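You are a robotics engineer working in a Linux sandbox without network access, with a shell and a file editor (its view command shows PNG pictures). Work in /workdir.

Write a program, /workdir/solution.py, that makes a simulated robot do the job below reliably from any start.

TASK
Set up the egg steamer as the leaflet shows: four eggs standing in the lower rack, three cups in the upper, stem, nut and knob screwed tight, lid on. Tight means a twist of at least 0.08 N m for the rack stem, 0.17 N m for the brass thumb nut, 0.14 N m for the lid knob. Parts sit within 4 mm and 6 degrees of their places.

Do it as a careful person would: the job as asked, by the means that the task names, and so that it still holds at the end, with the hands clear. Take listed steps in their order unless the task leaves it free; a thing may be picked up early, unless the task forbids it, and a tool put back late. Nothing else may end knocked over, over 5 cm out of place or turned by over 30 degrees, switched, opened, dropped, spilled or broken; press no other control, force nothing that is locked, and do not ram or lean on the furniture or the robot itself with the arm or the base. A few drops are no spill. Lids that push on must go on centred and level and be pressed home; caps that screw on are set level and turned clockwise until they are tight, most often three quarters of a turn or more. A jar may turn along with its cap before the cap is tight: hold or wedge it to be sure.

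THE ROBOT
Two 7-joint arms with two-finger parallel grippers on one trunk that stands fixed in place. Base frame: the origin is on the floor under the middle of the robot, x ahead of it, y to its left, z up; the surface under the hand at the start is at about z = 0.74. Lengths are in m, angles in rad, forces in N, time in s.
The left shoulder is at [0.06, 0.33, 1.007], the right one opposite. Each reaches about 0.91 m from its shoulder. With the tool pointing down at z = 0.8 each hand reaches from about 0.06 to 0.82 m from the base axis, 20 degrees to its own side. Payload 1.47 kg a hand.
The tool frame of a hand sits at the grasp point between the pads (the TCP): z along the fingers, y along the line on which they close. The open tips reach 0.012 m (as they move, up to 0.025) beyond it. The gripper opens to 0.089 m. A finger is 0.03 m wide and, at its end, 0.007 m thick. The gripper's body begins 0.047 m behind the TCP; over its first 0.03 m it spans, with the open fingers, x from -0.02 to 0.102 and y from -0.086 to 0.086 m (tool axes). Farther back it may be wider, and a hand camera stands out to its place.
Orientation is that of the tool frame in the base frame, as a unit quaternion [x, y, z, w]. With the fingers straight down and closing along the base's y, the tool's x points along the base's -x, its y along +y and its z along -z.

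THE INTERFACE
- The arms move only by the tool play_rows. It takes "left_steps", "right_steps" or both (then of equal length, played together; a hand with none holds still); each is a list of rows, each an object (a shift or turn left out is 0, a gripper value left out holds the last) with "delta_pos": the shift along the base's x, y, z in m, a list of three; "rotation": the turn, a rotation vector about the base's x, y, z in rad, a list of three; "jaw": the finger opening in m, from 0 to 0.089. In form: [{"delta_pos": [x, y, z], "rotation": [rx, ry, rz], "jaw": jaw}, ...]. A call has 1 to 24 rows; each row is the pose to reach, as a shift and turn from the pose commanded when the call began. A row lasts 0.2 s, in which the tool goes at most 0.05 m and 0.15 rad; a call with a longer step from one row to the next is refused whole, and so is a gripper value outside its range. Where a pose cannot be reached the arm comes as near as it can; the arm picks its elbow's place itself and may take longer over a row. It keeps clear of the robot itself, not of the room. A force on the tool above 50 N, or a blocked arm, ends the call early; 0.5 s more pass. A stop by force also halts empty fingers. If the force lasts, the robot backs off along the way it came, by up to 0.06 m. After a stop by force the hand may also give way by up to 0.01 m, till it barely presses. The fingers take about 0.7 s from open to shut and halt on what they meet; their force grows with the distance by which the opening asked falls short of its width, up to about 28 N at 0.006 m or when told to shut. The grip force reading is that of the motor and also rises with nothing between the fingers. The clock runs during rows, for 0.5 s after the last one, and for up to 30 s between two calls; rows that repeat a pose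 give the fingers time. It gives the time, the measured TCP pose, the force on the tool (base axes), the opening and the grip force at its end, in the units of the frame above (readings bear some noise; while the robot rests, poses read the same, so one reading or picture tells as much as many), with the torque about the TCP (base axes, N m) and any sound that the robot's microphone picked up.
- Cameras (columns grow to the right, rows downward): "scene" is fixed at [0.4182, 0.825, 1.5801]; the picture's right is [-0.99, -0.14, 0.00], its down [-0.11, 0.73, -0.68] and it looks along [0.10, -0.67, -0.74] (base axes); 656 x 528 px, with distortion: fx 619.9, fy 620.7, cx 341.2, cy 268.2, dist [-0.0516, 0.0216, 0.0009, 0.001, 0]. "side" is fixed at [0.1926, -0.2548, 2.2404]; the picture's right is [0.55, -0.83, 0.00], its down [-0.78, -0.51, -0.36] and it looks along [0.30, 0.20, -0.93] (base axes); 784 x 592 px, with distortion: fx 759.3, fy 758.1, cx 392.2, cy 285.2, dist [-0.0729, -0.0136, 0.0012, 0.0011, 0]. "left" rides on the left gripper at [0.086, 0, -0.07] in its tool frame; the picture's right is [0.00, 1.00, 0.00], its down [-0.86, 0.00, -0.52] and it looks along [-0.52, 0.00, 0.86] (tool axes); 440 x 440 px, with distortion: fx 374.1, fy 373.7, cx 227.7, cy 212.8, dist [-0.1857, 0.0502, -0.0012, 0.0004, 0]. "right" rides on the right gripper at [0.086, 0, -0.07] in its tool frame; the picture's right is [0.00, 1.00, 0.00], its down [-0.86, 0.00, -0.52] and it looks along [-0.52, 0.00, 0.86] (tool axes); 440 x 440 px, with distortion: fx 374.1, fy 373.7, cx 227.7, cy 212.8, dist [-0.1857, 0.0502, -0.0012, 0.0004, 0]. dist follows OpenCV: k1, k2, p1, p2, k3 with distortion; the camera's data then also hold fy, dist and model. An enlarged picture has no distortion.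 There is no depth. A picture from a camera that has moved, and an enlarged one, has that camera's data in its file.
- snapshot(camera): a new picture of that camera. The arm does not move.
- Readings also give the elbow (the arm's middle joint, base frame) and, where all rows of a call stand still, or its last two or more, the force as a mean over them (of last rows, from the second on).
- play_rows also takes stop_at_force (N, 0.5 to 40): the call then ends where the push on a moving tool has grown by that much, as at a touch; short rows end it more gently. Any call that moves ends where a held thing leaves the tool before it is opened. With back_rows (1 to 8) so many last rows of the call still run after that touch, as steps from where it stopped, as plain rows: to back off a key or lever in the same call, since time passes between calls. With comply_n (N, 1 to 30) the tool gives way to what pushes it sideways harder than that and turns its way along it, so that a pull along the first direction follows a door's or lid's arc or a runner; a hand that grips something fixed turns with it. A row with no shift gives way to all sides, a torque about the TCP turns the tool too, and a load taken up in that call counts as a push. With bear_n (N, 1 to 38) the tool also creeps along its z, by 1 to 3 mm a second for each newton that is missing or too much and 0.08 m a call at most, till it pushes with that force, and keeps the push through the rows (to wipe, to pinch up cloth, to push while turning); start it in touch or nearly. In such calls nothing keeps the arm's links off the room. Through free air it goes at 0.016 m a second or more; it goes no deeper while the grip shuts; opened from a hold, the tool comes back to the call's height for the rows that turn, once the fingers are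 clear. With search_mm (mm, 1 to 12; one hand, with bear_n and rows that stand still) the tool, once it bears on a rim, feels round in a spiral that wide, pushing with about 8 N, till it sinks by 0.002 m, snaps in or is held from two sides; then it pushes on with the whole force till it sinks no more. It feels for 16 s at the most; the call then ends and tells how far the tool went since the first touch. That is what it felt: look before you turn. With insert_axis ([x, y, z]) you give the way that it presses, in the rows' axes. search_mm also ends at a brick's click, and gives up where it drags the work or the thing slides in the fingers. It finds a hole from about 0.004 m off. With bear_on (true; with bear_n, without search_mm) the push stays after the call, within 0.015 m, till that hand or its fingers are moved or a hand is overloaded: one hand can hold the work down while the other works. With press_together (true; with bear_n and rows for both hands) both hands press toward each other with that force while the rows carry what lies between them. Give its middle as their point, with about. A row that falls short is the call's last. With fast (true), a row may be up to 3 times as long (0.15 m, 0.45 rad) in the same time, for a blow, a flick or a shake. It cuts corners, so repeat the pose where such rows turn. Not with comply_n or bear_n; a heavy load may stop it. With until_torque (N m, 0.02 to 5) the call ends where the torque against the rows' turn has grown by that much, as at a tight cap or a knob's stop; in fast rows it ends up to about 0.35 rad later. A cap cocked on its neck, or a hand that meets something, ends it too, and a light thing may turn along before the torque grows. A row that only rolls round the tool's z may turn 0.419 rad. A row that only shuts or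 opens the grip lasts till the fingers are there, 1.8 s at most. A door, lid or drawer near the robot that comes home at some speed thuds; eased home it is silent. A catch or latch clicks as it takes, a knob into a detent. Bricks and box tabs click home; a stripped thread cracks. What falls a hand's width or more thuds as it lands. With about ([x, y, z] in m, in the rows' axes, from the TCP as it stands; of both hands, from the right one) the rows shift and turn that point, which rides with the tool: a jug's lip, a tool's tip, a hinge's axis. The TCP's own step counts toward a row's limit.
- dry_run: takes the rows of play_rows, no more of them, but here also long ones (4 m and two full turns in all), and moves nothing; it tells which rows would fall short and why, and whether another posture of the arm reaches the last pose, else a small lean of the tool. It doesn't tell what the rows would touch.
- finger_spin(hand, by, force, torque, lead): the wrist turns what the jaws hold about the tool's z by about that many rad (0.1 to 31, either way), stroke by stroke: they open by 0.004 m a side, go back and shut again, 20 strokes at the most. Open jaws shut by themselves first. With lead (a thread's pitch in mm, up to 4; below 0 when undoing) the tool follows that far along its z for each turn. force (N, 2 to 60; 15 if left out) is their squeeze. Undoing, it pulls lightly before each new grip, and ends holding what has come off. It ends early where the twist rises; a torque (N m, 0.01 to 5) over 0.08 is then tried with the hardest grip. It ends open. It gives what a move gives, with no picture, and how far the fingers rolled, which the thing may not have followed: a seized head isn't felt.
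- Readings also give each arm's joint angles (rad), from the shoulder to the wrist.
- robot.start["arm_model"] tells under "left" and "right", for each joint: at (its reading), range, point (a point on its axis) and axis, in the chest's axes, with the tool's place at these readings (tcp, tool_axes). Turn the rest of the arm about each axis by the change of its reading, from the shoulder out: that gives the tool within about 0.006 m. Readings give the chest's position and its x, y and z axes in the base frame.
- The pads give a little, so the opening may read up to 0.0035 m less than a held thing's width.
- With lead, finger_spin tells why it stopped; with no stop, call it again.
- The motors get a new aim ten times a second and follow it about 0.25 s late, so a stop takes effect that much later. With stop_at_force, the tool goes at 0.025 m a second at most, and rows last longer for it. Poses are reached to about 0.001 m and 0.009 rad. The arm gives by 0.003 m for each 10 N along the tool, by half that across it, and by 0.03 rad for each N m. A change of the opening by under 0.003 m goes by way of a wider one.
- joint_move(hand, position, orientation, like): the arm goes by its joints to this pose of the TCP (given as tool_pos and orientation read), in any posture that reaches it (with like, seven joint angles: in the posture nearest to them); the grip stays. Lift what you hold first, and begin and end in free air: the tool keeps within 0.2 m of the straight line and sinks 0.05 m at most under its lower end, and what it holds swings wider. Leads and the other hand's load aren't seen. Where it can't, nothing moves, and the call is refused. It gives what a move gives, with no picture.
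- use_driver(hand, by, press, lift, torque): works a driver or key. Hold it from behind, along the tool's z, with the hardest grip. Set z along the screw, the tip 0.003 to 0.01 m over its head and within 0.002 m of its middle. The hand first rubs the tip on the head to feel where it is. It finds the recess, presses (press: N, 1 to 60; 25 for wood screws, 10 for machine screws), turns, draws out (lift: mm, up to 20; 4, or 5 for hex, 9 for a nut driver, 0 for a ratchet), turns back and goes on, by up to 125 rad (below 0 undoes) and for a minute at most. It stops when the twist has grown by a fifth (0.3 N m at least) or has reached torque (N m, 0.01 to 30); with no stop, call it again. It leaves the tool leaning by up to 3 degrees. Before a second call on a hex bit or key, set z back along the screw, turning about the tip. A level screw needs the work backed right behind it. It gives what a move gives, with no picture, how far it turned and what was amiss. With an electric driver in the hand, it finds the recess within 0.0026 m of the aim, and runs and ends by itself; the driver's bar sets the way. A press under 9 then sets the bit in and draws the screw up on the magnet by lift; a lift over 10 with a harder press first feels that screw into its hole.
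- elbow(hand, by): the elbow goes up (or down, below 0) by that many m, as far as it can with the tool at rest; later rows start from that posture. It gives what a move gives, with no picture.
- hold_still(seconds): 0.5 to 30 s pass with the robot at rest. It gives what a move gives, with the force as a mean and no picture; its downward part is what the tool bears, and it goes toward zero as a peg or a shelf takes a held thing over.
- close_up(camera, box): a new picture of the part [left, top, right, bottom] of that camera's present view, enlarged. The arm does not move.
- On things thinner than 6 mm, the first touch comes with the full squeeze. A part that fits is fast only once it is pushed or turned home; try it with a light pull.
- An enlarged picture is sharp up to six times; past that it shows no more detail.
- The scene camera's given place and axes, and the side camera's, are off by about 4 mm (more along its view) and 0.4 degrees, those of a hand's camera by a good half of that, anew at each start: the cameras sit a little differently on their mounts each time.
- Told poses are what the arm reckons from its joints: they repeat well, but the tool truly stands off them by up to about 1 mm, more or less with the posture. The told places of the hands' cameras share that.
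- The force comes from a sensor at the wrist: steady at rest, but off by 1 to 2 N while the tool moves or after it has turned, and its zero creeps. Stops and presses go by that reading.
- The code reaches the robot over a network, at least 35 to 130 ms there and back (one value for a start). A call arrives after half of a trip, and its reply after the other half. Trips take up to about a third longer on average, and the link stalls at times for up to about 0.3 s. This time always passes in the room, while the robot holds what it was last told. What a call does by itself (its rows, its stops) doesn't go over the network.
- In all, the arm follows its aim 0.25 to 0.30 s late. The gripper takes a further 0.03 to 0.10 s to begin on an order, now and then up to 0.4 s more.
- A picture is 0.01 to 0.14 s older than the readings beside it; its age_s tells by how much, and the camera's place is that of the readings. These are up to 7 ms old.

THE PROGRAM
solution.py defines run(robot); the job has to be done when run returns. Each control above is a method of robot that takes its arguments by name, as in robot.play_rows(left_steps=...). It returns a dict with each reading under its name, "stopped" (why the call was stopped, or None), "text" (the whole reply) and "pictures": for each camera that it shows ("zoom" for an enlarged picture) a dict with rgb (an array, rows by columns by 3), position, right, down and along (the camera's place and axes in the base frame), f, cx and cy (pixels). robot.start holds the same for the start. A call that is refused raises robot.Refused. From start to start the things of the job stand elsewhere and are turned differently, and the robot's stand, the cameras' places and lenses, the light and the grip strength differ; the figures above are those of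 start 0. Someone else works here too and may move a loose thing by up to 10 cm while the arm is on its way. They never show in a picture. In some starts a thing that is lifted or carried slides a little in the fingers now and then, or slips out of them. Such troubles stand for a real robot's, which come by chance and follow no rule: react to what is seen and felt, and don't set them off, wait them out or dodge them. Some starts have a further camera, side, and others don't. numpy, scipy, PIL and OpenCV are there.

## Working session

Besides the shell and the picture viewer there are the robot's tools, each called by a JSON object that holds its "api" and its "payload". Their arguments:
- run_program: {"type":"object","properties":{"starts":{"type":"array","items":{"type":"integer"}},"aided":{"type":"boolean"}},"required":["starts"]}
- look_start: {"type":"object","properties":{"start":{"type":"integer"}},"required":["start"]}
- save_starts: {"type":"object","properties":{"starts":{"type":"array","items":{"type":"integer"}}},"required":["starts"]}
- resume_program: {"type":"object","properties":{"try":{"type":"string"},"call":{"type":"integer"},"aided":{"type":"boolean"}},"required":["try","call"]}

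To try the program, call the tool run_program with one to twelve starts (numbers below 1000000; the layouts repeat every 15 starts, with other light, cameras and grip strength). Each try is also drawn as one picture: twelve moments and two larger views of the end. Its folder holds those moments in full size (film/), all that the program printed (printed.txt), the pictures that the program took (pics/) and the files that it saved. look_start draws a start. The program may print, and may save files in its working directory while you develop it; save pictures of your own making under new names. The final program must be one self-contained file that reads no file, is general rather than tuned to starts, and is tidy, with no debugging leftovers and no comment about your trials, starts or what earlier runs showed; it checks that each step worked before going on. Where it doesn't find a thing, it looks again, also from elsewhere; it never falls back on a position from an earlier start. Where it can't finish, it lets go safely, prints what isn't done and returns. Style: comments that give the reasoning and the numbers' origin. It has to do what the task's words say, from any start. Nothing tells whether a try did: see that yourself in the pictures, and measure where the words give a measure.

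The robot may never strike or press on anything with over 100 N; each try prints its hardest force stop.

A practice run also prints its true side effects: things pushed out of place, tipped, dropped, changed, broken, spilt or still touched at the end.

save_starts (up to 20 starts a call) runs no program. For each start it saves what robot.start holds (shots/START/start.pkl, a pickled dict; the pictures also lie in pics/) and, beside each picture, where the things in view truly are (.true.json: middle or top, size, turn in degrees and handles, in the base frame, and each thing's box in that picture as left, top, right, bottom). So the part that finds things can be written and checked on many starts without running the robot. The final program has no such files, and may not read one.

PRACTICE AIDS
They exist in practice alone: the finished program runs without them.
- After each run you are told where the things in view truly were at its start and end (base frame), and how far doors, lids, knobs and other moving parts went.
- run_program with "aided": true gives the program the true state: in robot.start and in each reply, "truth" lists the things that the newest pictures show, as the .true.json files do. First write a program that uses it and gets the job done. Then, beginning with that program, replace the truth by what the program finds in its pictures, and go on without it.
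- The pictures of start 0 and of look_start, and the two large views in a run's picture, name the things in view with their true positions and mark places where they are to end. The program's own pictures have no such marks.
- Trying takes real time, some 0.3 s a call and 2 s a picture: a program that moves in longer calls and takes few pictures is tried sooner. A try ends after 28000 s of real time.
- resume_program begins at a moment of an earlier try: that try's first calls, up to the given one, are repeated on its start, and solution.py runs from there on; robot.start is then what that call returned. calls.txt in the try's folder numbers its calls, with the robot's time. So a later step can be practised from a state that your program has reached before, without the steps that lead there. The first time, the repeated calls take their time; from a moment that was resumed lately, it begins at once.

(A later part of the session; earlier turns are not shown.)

{"api": "run_program", "payload": {"starts": [0,16,18,19,20,21], "aided": true}}

```text
start 0: the program ran to its end; ended at 1017 s after 513 calls; force stops 0; side effects: none; picture: runs/020_start0/film.png
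truly, at the start (base frame, m): steamer pot middle [0.65, 0.03, 0.766], turned -90.0 degrees; egg rack middle [0.576, 0.378, 0.769], turned -90.0 degrees; steamer ring middle [0.718, -0.187, 0.783], turned -90.0 degrees; cup rack middle [0.724, 0.242, 0.752], turned -90.0 degrees; glass steamer lid middle [0.583, -0.312, 0.765], turned -90.0 degrees; brown hen egg middle [0.434, 0.058, 0.768], turned 13.0 degrees; brown hen egg middle [0.428, 0.235, 0.768], turned 85.0 degrees; brown hen egg middle [0.451, 0.159, 0.768], turned 83.0 degrees; brown hen egg middle [0.596, 0.186, 0.775], turned -90.0 degrees; poaching cup middle [0.741, 0.395, 0.756], turned -119.0 degrees; poaching cup middle [0.878, 0.323, 0.752], turned 100.0 degrees; poaching cup middle [0.424, -0.097, 0.752], turned -93.0 degrees; rack stem middle [0.775, -0.355, 0.782], turned -90.0 degrees; brass thumb nut middle [0.538, -0.193, 0.75], turned 4.0 degrees; lid knob middle [0.888, -0.384, 0.753], turned 107.0 degrees; grey lid tray middle [0.65, -0.25, 0.747], turned -90.0 degrees
truly, at the end (base frame, m): steamer pot middle [0.65, 0.03, 0.766], turned -90.0 degrees; egg rack middle [0.651, 0.03, 0.77], turned -83.0 degrees; steamer ring middle [0.65, 0.029, 0.825], turned -90.0 degrees; cup rack middle [0.651, 0.03, 0.845], turned -91.0 degrees; glass steamer lid middle [0.602, -0.311, 0.765], turned -90.0 degrees; brown hen egg middle [0.611, 0.061, 0.778], turned 172.0 degrees; brown hen egg middle [0.619, -0.011, 0.778], turned -10.0 degrees; brown hen egg middle [0.691, -0.002, 0.778], turned -158.0 degrees; brown hen egg middle [0.682, 0.07, 0.778], turned -8.0 degrees; poaching cup middle [0.626, -0.013, 0.837], turned 120.0 degrees; poaching cup middle [0.628, 0.073, 0.837], turned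 39.0 degrees; poaching cup middle [0.701, 0.029, 0.837], turned -49.0 degrees; rack stem middle [0.651, 0.03, 0.824], turned -53.0 degrees; brass thumb nut middle [0.651, 0.03, 0.86], turned 40.0 degrees; lid knob middle [0.888, -0.384, 0.753], turned 107.0 degrees; grey egg tray middle [0.65, 0.31, 0.748], turned -90.0 degrees
Trying again: the egg has moved
Trying again: the egg isn't where it was
Trying again: the fingers missed the lid
Trying again: the fingers missed the lid
Trying again: the fingers missed the lid
Trying again: the fingers missed the lid
Trying again: the fingers missed the lid
Trying again: the fingers missed the lid
Trying again: the fingers missed the lid
Trying again: the fingers missed the lid
Stopped, as the lid can't be brought to its place. Not done: 1 lid to be put in place; 1 knob to be put in place; the knob to be screwed tight

start 16: the program ran to its end; ended at 1267 s after 750 calls; force stops 0; side effects: none; picture: runs/020_start16/film.png
truly, at the start (base frame, m): steamer pot middle [0.65, -0.07, 0.766], turned -90.0 degrees; egg rack middle [0.576, 0.278, 0.769], turned -90.0 degrees; steamer ring middle [0.718, -0.287, 0.783], turned -90.0 degrees; cup rack middle [0.724, 0.142, 0.752], turned -90.0 degrees; glass steamer lid middle [0.583, -0.412, 0.765], turned -90.0 degrees; brown hen egg middle [0.413, 0.183, 0.768], turned -170.0 degrees; brown hen egg middle [0.43, 0.05, 0.768], turned -58.0 degrees; brown hen egg middle [0.596, 0.154, 0.775], turned -90.0 degrees; brown hen egg middle [0.596, 0.086, 0.775], turned -90.0 degrees; poaching cup middle [0.706, 0.33, 0.756], turned -90.0 degrees; poaching cup middle [0.775, 0.274, 0.756], turned -90.0 degrees; poaching cup middle [0.428, -0.239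, 0.752], turned -67.0 degrees; rack stem middle [0.775, -0.455, 0.782], turned -90.0 degrees; brass thumb nut middle [0.851, -0.345, 0.746], turned 82.0 degrees; lid knob middle [0.918, -0.451, 0.753], turned 28.0 degrees; grey egg tray middle [0.65, 0.21, 0.748], turned -90.0 degrees
truly, at the end (base frame, m): steamer pot middle [0.649, -0.07, 0.766], turned -90.0 degrees; egg rack middle [0.65, -0.07, 0.77], turned -80.0 degrees; steamer ring middle [0.649, -0.071, 0.825], turned -75.0 degrees; cup rack middle [0.65, -0.07, 0.845], turned -90.0 degrees; glass steamer lid middle [0.648, -0.071, 0.879], turned -68.0 degrees; brown hen egg middle [0.692, -0.099, 0.778], turned 93.0 degrees; brown hen egg middle [0.621, -0.112, 0.778], turned 145.0 degrees; brown hen egg middle [0.608, -0.041, 0.778], turned -80.0 degrees; brown hen egg middle [0.679, -0.028, 0.778], turned -95.0 degrees; poaching cup middle [0.626, -0.113, 0.837], turned -121.0 degrees; poaching cup middle [0.626, -0.029, 0.837], turned -150.0 degrees; poaching cup middle [0.7, -0.07, 0.837], turned -22.0 degrees; rack stem middle [0.65, -0.07, 0.824], turned -35.0 degrees; brass thumb nut middle [0.65, -0.07, 0.86], turned 92.0 degrees; lid knob middle [0.648, -0.071, 0.902], turned -79.0 degrees; grey lid tray middle [0.65, -0.35, 0.747], turned -90.0 degrees
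The steamer is set up.

start 18: the program ran to its end; ended at 1055 s after 557 calls; force stops 0; side effects: none; picture: runs/020_start18/film.png
truly, at the start (base frame, m): steamer pot middle [0.617, -0.032, 0.766], turned -89.0 degrees; egg rack middle [0.509, 0.4, 0.768], turned -9.0 degrees; steamer ring middle [0.718, -0.237, 0.783], turned -90.0 degrees; cup rack middle [0.724, 0.192, 0.752], turned -90.0 degrees; glass steamer lid middle [0.583, -0.362, 0.765], turned -90.0 degrees; brown hen egg middle [0.401, -0.011, 0.768], turned -110.0 degrees; brown hen egg middle [0.448, 0.214, 0.768], turned 106.0 degrees; brown hen egg middle [0.659, 0.351, 0.772], turned -97.0 degrees; brown hen egg middle [0.596, 0.136, 0.775], turned -90.0 degrees; poaching cup middle [0.905, 0.283, 0.752], turned -140.0 degrees; poaching cup middle [0.755, 0.379, 0.756], turned 141.0 degrees; poaching cup middle [0.509, -0.173, 0.756], turned -96.0 degrees; rack stem middle [0.775, -0.405, 0.782], turned -90.0 degrees; brass thumb nut middle [0.886, -0.28, 0.746], turned 16.0 degrees; lid knob middle [0.67, -0.507, 0.753], turned -150.0 degrees; grey egg tray middle [0.65, 0.26, 0.748], turned -90.0 degrees
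truly, at the end (base frame, m): steamer pot middle [0.616, -0.032, 0.766], turned -90.0 degrees; egg rack middle [0.617, -0.032, 0.77], turned 4.0 degrees; steamer ring middle [0.616, -0.032, 0.825], turned -73.0 degrees; cup rack middle [0.618, -0.032, 0.845], turned -92.0 degrees; glass steamer lid middle [0.616, -0.033, 0.879], turned -83.0 degrees; brown hen egg middle [0.578, 0.001, 0.778], turned -11.0 degrees; brown hen egg middle [0.584, -0.071, 0.778], turned 5.0 degrees; brown hen egg middle [0.655, -0.065, 0.778], turned 35.0 degrees; brown hen egg middle [0.65, 0.007, 0.778], turned -11.0 degrees; poaching cup middle [0.595, 0.011, 0.837], turned -82.0 degrees; poaching cup middle [0.592, -0.073, 0.837], turned 28.0 degrees; poaching cup middle [0.667, -0.034, 0.837], turned -97.0 degrees; rack stem middle [0.617, -0.032, 0.824], turned -56.0 degrees; brass thumb nut middle [0.617, -0.032, 0.86], turned -20.0 degrees; lid knob middle [0.616, -0.033, 0.902], turned -75.0 degrees; grey lid tray middle [0.65, -0.3, 0.747], turned -90.0 degrees
The steamer is set up.

start 19: the program ran to its end; ended at 1026 s after 516 calls; force stops 0; side effects: none; picture: runs/020_start19/film.png
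truly, at the start (base frame, m): steamer pot middle [0.65, -0.02, 0.766], turned -90.0 degrees; egg rack middle [0.576, 0.328, 0.769], turned -90.0 degrees; steamer ring middle [0.718, -0.237, 0.783], turned -90.0 degrees; cup rack middle [0.724, 0.192, 0.752], turned -90.0 degrees; glass steamer lid middle [0.583, -0.362, 0.765], turned -90.0 degrees; brown hen egg middle [0.443, 0.077, 0.768], turned -7.0 degrees; brown hen egg middle [0.501, 0.175, 0.77], turned 56.0 degrees; brown hen egg middle [0.413, 0.011, 0.768], turned 9.0 degrees; brown hen egg middle [0.596, 0.136, 0.775], turned -90.0 degrees; poaching cup middle [0.706, 0.38, 0.756], turned -90.0 degrees; poaching cup middle [0.783, 0.373, 0.756], turned -92.0 degrees; poaching cup middle [0.436, -0.091, 0.752], turned 149.0 degrees; rack stem middle [0.775, -0.405, 0.782], turned -90.0 degrees; brass thumb nut middle [0.862, -0.46, 0.746], turned 133.0 degrees; lid knob middle [0.79, -0.497, 0.753], turned -98.0 degrees; grey egg tray middle [0.65, 0.26, 0.748], turned -90.0 degrees
truly, at the end (base frame, m): steamer pot middle [0.65, -0.02, 0.766], turned -90.0 degrees; egg rack middle [0.65, -0.019, 0.77], turned -86.0 degrees; steamer ring middle [0.649, -0.02, 0.825], turned -76.0 degrees; cup rack middle [0.65, -0.019, 0.845], turned -90.0 degrees; glass steamer lid middle [0.649, -0.02, 0.879], turned -101.0 degrees; brown hen egg middle [0.612, 0.015, 0.778], turned 46.0 degrees; brown hen egg middle [0.688, -0.053, 0.778], turned 78.0 degrees; brown hen egg middle [0.616, -0.057, 0.778], turned -66.0 degrees; brown hen egg middle [0.684, 0.019, 0.778], turned -27.0 degrees; poaching cup middle [0.626, 0.023, 0.837], turned -150.0 degrees; poaching cup middle [0.626, -0.062, 0.837], turned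 -46.0 degrees; poaching cup middle [0.699, -0.02, 0.837], turned 74.0 degrees; rack stem middle [0.65, -0.019, 0.824], turned -56.0 degrees; brass thumb nut middle [0.65, -0.019, 0.86], turned 124.0 degrees; lid knob middle [0.649, -0.02, 0.902], turned -44.0 degrees; grey lid tray middle [0.65, -0.3, 0.747], turned -90.0 degrees
The steamer is set up.

start 20: the program ran to its end; ended at 1046 s after 512 calls; force stops 0; side effects: none; picture: runs/020_start20/film.png
truly, at the start (base frame, m): steamer pot middle [0.657, -0.06, 0.766], turned -89.0 degrees; egg rack middle [0.576, 0.278, 0.769], turned -90.0 degrees; steamer ring middle [0.718, -0.287, 0.783], turned -90.0 degrees; cup rack middle [0.724, 0.142, 0.752], turned -90.0 degrees; glass steamer lid middle [0.583, -0.412, 0.765], turned -90.0 degrees; brown hen egg middle [0.389, 0.109, 0.768], turned 44.0 degrees; brown hen egg middle [0.528, 0.086, 0.775], turned -90.0 degrees; brown hen egg middle [0.414, -0.075, 0.768], turned -159.0 degrees; brown hen egg middle [0.46, 0.049, 0.768], turned 6.0 degrees; poaching cup middle [0.706, 0.33, 0.756], turned -90.0 degrees; poaching cup middle [0.789, 0.345, 0.756], turned 131.0 degrees; poaching cup middle [0.564, -0.278, 0.756], turned -85.0 degrees; rack stem middle [0.775, -0.455, 0.782], turned -90.0 degrees; brass thumb nut middle [0.914, -0.363, 0.746], turned 174.0 degrees; lid knob middle [0.458, -0.259, 0.753], turned 19.0 degrees; grey lid tray middle [0.65, -0.35, 0.747], turned -90.0 degrees
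truly, at the end (base frame, m): steamer pot middle [0.656, -0.06, 0.766], turned -90.0 degrees; egg rack middle [0.657, -0.061, 0.77], turned -84.0 degrees; steamer ring middle [0.656, -0.062, 0.825], turned -75.0 degrees; cup rack middle [0.658, -0.061, 0.845], turned -90.0 degrees; glass steamer lid middle [0.655, -0.061, 0.879], turned -57.0 degrees; brown hen egg middle [0.697, -0.092, 0.778], turned -39.0 degrees; brown hen egg middle [0.689, -0.021, 0.778], turned -84.0 degrees; brown hen egg middle [0.625, -0.1, 0.778], turned 52.0 degrees; brown hen egg middle [0.617, -0.029, 0.778], turned 103.0 degrees; poaching cup middle [0.633, -0.018, 0.837], turned -150.0 degrees; poaching cup middle [0.634, -0.103, 0.837], turned 116.0 degrees; poaching cup middle [0.707, -0.061, 0.837], turned -90.0 degrees; rack stem middle [0.657, -0.061, 0.824], turned -39.0 degrees; brass thumb nut middle [0.657, -0.061, 0.86], turned -155.0 degrees; lid knob middle [0.655, -0.061, 0.902], turned 30.0 degrees; grey lid tray middle [0.65, -0.35, 0.747], turned -90.0 degrees
Trying again: stopped in row 2 (right hand): the held thing left the tool; the commanded pose is now the measured one
The steamer is set up.

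start 21: the program ran to its end; ended at 1079 s after 568 calls; force stops 0; side effects: none; picture: runs/020_start21/film.png
truly, at the start (base frame, m): steamer pot middle [0.632, -0.069, 0.766], turned -90.0 degrees; egg rack middle [0.519, 0.292, 0.769], turned 94.0 degrees; steamer ring middle [0.711, -0.275, 0.783], turned -91.0 degrees; cup rack middle [0.724, 0.146, 0.752], turned -90.0 degrees; glass steamer lid middle [0.574, -0.398, 0.765], turned -91.0 degrees; brown hen egg middle [0.528, 0.158, 0.775], turned -90.0 degrees; brown hen egg middle [0.412, -0.073, 0.768], turned -26.0 degrees; brown hen egg middle [0.413, 0.136, 0.768], turned -8.0 degrees; brown hen egg middle [0.708, 0.291, 0.772], turned -80.0 degrees; poaching cup middle [0.782, 0.349, 0.756], turned 77.0 degrees; poaching cup middle [0.78, 0.271, 0.756], turned 82.0 degrees; poaching cup middle [0.52, -0.258, 0.756], turned 41.0 degrees; rack stem middle [0.765, -0.444, 0.782], turned -91.0 degrees; brass thumb nut middle [0.844, -0.583, 0.746], turned 68.0 degrees; lid knob middle [0.702, -0.465, 0.757], turned -91.0 degrees; grey lid tray middle [0.642, -0.337, 0.747], turned -91.0 degrees
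truly, at the end (base frame, m): steamer pot middle [0.632, -0.068, 0.766], turned -91.0 degrees; egg rack middle [0.633, -0.069, 0.77], turned 90.0 degrees; steamer ring middle [0.631, -0.07, 0.825], turned -77.0 degrees; cup rack middle [0.633, -0.068, 0.845], turned -91.0 degrees; glass steamer lid middle [0.63, -0.07, 0.879], turned -65.0 degrees; brown hen egg middle [0.597, -0.032, 0.778], turned 90.0 degrees; brown hen egg middle [0.67, -0.033, 0.778], turned 10.0 degrees; brown hen egg middle [0.597, -0.104, 0.778], turned -110.0 degrees; brown hen egg middle [0.669, -0.105, 0.778], turned -62.0 degrees; poaching cup middle [0.609, -0.11, 0.837], turned 46.0 degrees; poaching cup middle [0.61, -0.026, 0.837], turned 21.0 degrees; poaching cup middle [0.682, -0.069, 0.837], turned 25.0 degrees; rack stem middle [0.633, -0.069, 0.824], turned -46.0 degrees; brass thumb nut middle [0.633, -0.069, 0.86], turned 137.0 degrees; lid knob middle [0.63, -0.07, 0.902], turned -57.0 degrees; grey lid tray middle [0.642, -0.337, 0.747], turned -91.0 degrees
Trying again: the right arm falls short
Trying again: stopped in row 3 (left hand): the held thing left the tool; the commanded pose is now the measured one
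The steamer is set up.
```

```bash
cd /workdir && mkdir -p dev/snap && cp -r dev/src dev/snap/src_020
for n in 0 16 18 19 20 21; do echo "== $n"; grep '^\[' runs/020_start$n/dev.log | grep -i "STEP.*screw\|stroke\|tighten\|straighten\|sits False\|SETBACK\|SOUND\|ELBOW\|unfold\|stopped\|REFUSED" | grep -v "torque grew" | cut -c1-150 | sed 's/stopped in row//' | head -36; done
```

```text
== 0
[45 101s]   ELBOW [ 240.8 -506.1 1165.1]
[61 127s] STEP 4 screw stem
[99 226s]   stroke 5 left roll -1.73
[105 236s]   tighten 7N -> 0.14 0 1 1 13 -1 -1
[153 328s] SETBACK the egg has moved
[157 335s] SETBACK the egg isn't where it was
[275 574s] STEP 12 screw nut
[346 751s]   stroke 10 left roll -1.91
[371 777s]   tighten 7N -> 0.28 1 0 -3 5 2 -5 1 10 12 13 13 13 15 13 14 16 19 21 23 24 24 23 29 3 1
[374 781s]   sits False off [ 1.2  1.1 -0.3] yaw -11.4 at [649.7  30.9 844.7] tilt 0.1/0 ERR [-1.3 -0.1 -0.3] dyaw -0.4
[374 781s]   straighten
[441 900s] SETBACK the fingers missed the lid
[451 916s] SETBACK the fingers missed the lid
[461 932s] SETBACK the fingers missed the lid
[471 948s] SETBACK the fingers missed the lid
[481 964s] SETBACK the fingers missed the lid
[491 980s] SETBACK the fingers missed the lid
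[501 996s] SETBACK the fingers missed the lid
[511 1012s] SETBACK the fingers missed the lid
== 16
[45 103s]   ELBOW [ 228.8 -508.1 1175. ]
[61 128s] STEP 4 screw stem
[68 146s]   stroke 1 right roll -0.62
[90 168s]   tighten 7N -> 0.01 6 8 6 9 8 8 8 9 8 9 9 10 9 10 9 10 10 10 10 10 8 9
[109 219s]   stroke 4 right roll -0.12
[129 238s]   tighten 7N -> 0.01 7 6 8 9 8 8 9 9 9 10 10 9 9 9 10 10 9 10 9 9
[141 268s]   stroke 6 right roll 0.68
[150 276s]   tighten 7N -> 0.13 6 7 7 15 17 18 20 8 7
[290 546s] STEP 12 screw nut
[304 580s]   stroke 2 right roll -0.43
[325 601s]   tighten 7N -> 0.03 6 7 6 9 9 7 9 10 10 10 11 11 11 11 10 10 11 11 11 8 8
[344 654s]   stroke 5 right roll -0.57
[365 675s]   tighten 7N -> 0.02 6 7 3 9 7 8 4 5 9 9 10 9 10 10 10 10 10 10 10 7 8
[377 707s]   stroke 7 right roll 0.19
[412 738s]   tighten 7N -> 0.04 7 8 9 9 10 10 10 10 11 10 11 10 11 11 11 11 12 12 11 12 12 12 12 13 12 13 13 12 13 12 12 14 12 11 10
[431 792s]   stroke 10 right roll 0.12
[465 822s]   tighten 7N -> 0.04 7 6 6 10 10 10 10 10 10 10 11 10 10 11 11 11 11 12 12 12 12 12 12 13 12 12 13 12 13 12 9 12 9 9
[470 836s]   stroke 11 right roll -0.69
[494 859s]   tighten 7N -> 0.26 7 7 6 11 12 15 17 17 19 19 19 21 22 20 21 21 23 25 31 29 32 34 23 8
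[497 862s]   sits False off [ 1.3  1.3 -0.2] yaw -10.3 at [649.4 -70.2 844.3] tilt 0.3/0 ERR [-0.6 -0.2 -0.7] dyaw -0.1
[497 862s]   straighten
[506 876s]   sits False off [ 2.   2.6 -0.3] yaw -1.9 at [650.1 -68.9 844.2] tilt 0.3/0 ERR [-0.9  0.1 -0.8] dyaw 0.3
[506 876s]   straighten
[621 1078s] STEP 18 screw knob
[628 1094s]   stroke 1 right roll -0.01
[643 1109s]   tighten 7N -> 0.03 6 6 7 9 11 11 9 11 11 11 11 11 11 8 8
[662 1162s]   stroke 4 right roll 0.21
[692 1189s]   tighten 7N -> 0.04 7 7 9 10 10 10 11 11 11 11 11 11 11 11 12 12 12 12 12 13 11 13 12 12 12 13 13 13 8 9
[697 1202s]   stroke 5 right roll -0.25
[719 1222s]   tighten 7N -> 0.03 7 7 6 10 10 10 11 10 10 10 11 12 11 11 12 11 12 12 12 12 8 9
[724 1236s]   stroke 6 right roll -1.12
[746 1259s]   tighten 7N -> 0.22 7 6 9 19 21 23 20 26 23 24 25 18 19 25 26 27 26 26 26 30 10 8
== 18
[45 100s]   ELBOW [ 230.  -520.  1160.1]
[61 124s] STEP 4 screw stem
[96 210s]   stroke 5 right roll -1.71
[102 219s]   tighten 7N -> 0.13 -1 1 3 13 2 0
[105 223s]   sits False off [-2.  -3.9 -0.7] yaw -2.6 at [614.7 -35.9 769.8] tilt 0.0/0 ERR [-0.3  0.1 -0.2] dyaw 0.2
[105 223s]   straighten
[271 540s] STEP 12 screw nut
[342 711s]   stroke 10 right roll -1.43
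[358 729s]   tighten 7N -> 0.13 -1 1 1 10 12 13 13 11 11 10 9 6 6 4 -1 0
[363 737s]   stroke 11 right roll 1.86
[380 754s]   tighten 10N -> 0.17 0 -1 6 14 15 13 17 13 5 10 6 2 1 4 4 0 0
[385 762s]   stroke 12 right roll 1.49
[401 778s]   tighten 13N -> 0.24 0 3 10 19 23 25 19 18 13 11 17 14 14 11 1 1
[500 948s] STEP 18 screw knob
[535 1028s]   stroke 5 right roll -1.40
[553 1046s]   tighten 7N -> 0.19 -1 0 0 9 16 15 15 18 10 17 12 15 16 14 18 10 1 -1
== 19
[45 101s]   ELBOW [ 229.9 -520.1 1160.9]
[61 127s] STEP 4 screw stem
[96 217s]   stroke 5 right roll -1.72
[102 226s]   tighten 7N -> 0.13 -1 -1 1 13 5 0
[258 533s] STEP 12 screw nut
[329 706s]   stroke 10 right roll -1.93
[359 739s]   tighten 7N -> 0.29 0 0 -2 7 7 3 0 -5 2 8 10 11 10 14 12 12 13 15 18 16 18 21 18 24 21 23 24 27 -1 -2
[362 742s]   sits False off [ 0.4 -1.1  0.1] yaw -16.1 at [649.1 -19.8 844.5] tilt 0.6/0 ERR [-0.9  0.2 -0.5] dyaw -0.2
[362 742s]   straighten
[450 903s] STEP 18 screw knob
[485 990s]   stroke 5 right roll -1.35
[512 1017s]   tighten 7N -> 0.20 0 -1 -1 15 16 13 14 12 15 12 11 16 17 14 17 16 19 15 16 15 16 18 18 16 18 1 -1
== 20
[58 121s] STEP 4 screw stem
[93 220s]   stroke 5 right roll -1.41
[100 231s]   tighten 7N -> 0.14 4 5 3 16 18 10 4
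[191 401s]   stopped:  2 (right hand): the held thing left the tool; the commanded pose is now the measured one
[191 401s] SETBACK  2 (right hand): the held thing left the tool; the commanded pose is now the measured one
[241 501s]   ELBOW [ 234.  -534.9 1135. ]
[264 535s] STEP 12 screw nut
[334 729s]   stroke 10 right roll -1.78
[354 750s]   tighten 7N -> 0.25 3 2 -3 4 12 13 14 15 18 16 16 16 19 21 23 26 26 30 6 5
[357 754s]   sits False off [-1.   0.1 -0.4] yaw -6.3 at [656.5 -60.7 844.6] tilt 0.2/0 ERR [-0.5  0.3 -0.4] dyaw 0.1
[357 754s]   straighten
[458 926s] STEP 18 screw knob
[493 1019s]   stroke 5 right roll -1.29
[508 1037s]   tighten 7N -> 0.21 3 5 6 18 20 23 24 21 23 20 22 19 25 4 4
== 21
[58 118s] STEP 4 screw stem
[93 206s]   stroke 5 right roll -1.48
[100 216s]   tighten 7N -> 0.16 1 2 1 13 16 3 0
[103 220s]   sits False off [ 1.1  1.4 -0.9] yaw 4.3 at [633.3 -67.  769.6] tilt 0.2/0 ERR [ 0.3  0.  -0.4] dyaw 0.2
[103 220s]   straighten
[123 257s] SETBACK the right arm falls short
[261 515s]   stopped:  3 (left hand): the held thing left the tool; the commanded pose is now the measured one
[261 515s] SETBACK  3 (left hand): the held thing left the tool; the commanded pose is now the measured one
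[316 599s] STEP 12 screw nut
[386 772s]   stroke 10 right roll -1.82
[402 790s]   tighten 7N -> 0.25 1 1 -2 5 2 9 12 14 14 16 18 20 22 27 13 2
[405 793s]   sits False off [-2.6 -2.  -0.1] yaw -1.5 at [631.6 -69.2 844.3] tilt 0.3/0 ERR [-0.4 -0.2 -0.7] dyaw 0.2
[405 793s]   straighten
[414 805s]   sits False off [-1.9 -2.3 -0. ] yaw 0.5 at [632.2 -69.5 844.4] tilt 0.3/0 ERR [ 0.2 -0.5 -0.6] dyaw 0.2
[414 805s]   straighten
[515 971s] STEP 18 screw knob
[550 1055s]   stroke 5 right roll -1.41
[564 1070s]   tighten 7N -> 0.19 0 0 0 19 10 17 18 15 15 15 18 15 6 0
```

```bash
cd /workdir && ls dev dev/src runs | head -80 && wc -l dev/src/*.py dev/hooks.py
```

```text
dev:
base0.py
build.sh
cal0.py
cal1.py
cal2.py
cal3.py
cal4.py
cal5.py
det.sh
dv.py
hooks.py
measure.py
mont.py
resume.sh
show.py
snap
src
sub.py
t_det.py
t_elbow.py
t_plan.py
t_screw.py
t_survey.py
t_x.py

dev/src:
00_head.py
10_shapes.py
12_parts.py
20_vision.py
25_scene.py
30_arm.py
35_plan.py
40_job.py

runs:
002_start0
003_start0
004_start0
005_start0
006_start0
007_start0
007_start15
008_start0
009_start16
009_start17
009_start18
009_start19
009_start20
009_start21
009_start22
009_start23
010_start24
010_start25
010_start26
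010_start27
010_start28
010_start29
010_start30
011_start0
011_start16
012_start0
013_start0
014_start0
015_start16
015_start31
016_start0
017_start16
017_start31
018_start0
018_start16
018_start17
018_start20
019_start17
020_start0
020_start16
020_start18
020_start19
020_start20
  107 dev/src/00_head.py
  148 dev/src/10_shapes.py
   54 dev/src/12_parts.py
  287 dev/src/20_vision.py
  204 dev/src/25_scene.py
  197 dev/src/30_arm.py
  142 dev/src/35_plan.py
  495 dev/src/40_job.py
  133 dev/hooks.py
 1767 total
```

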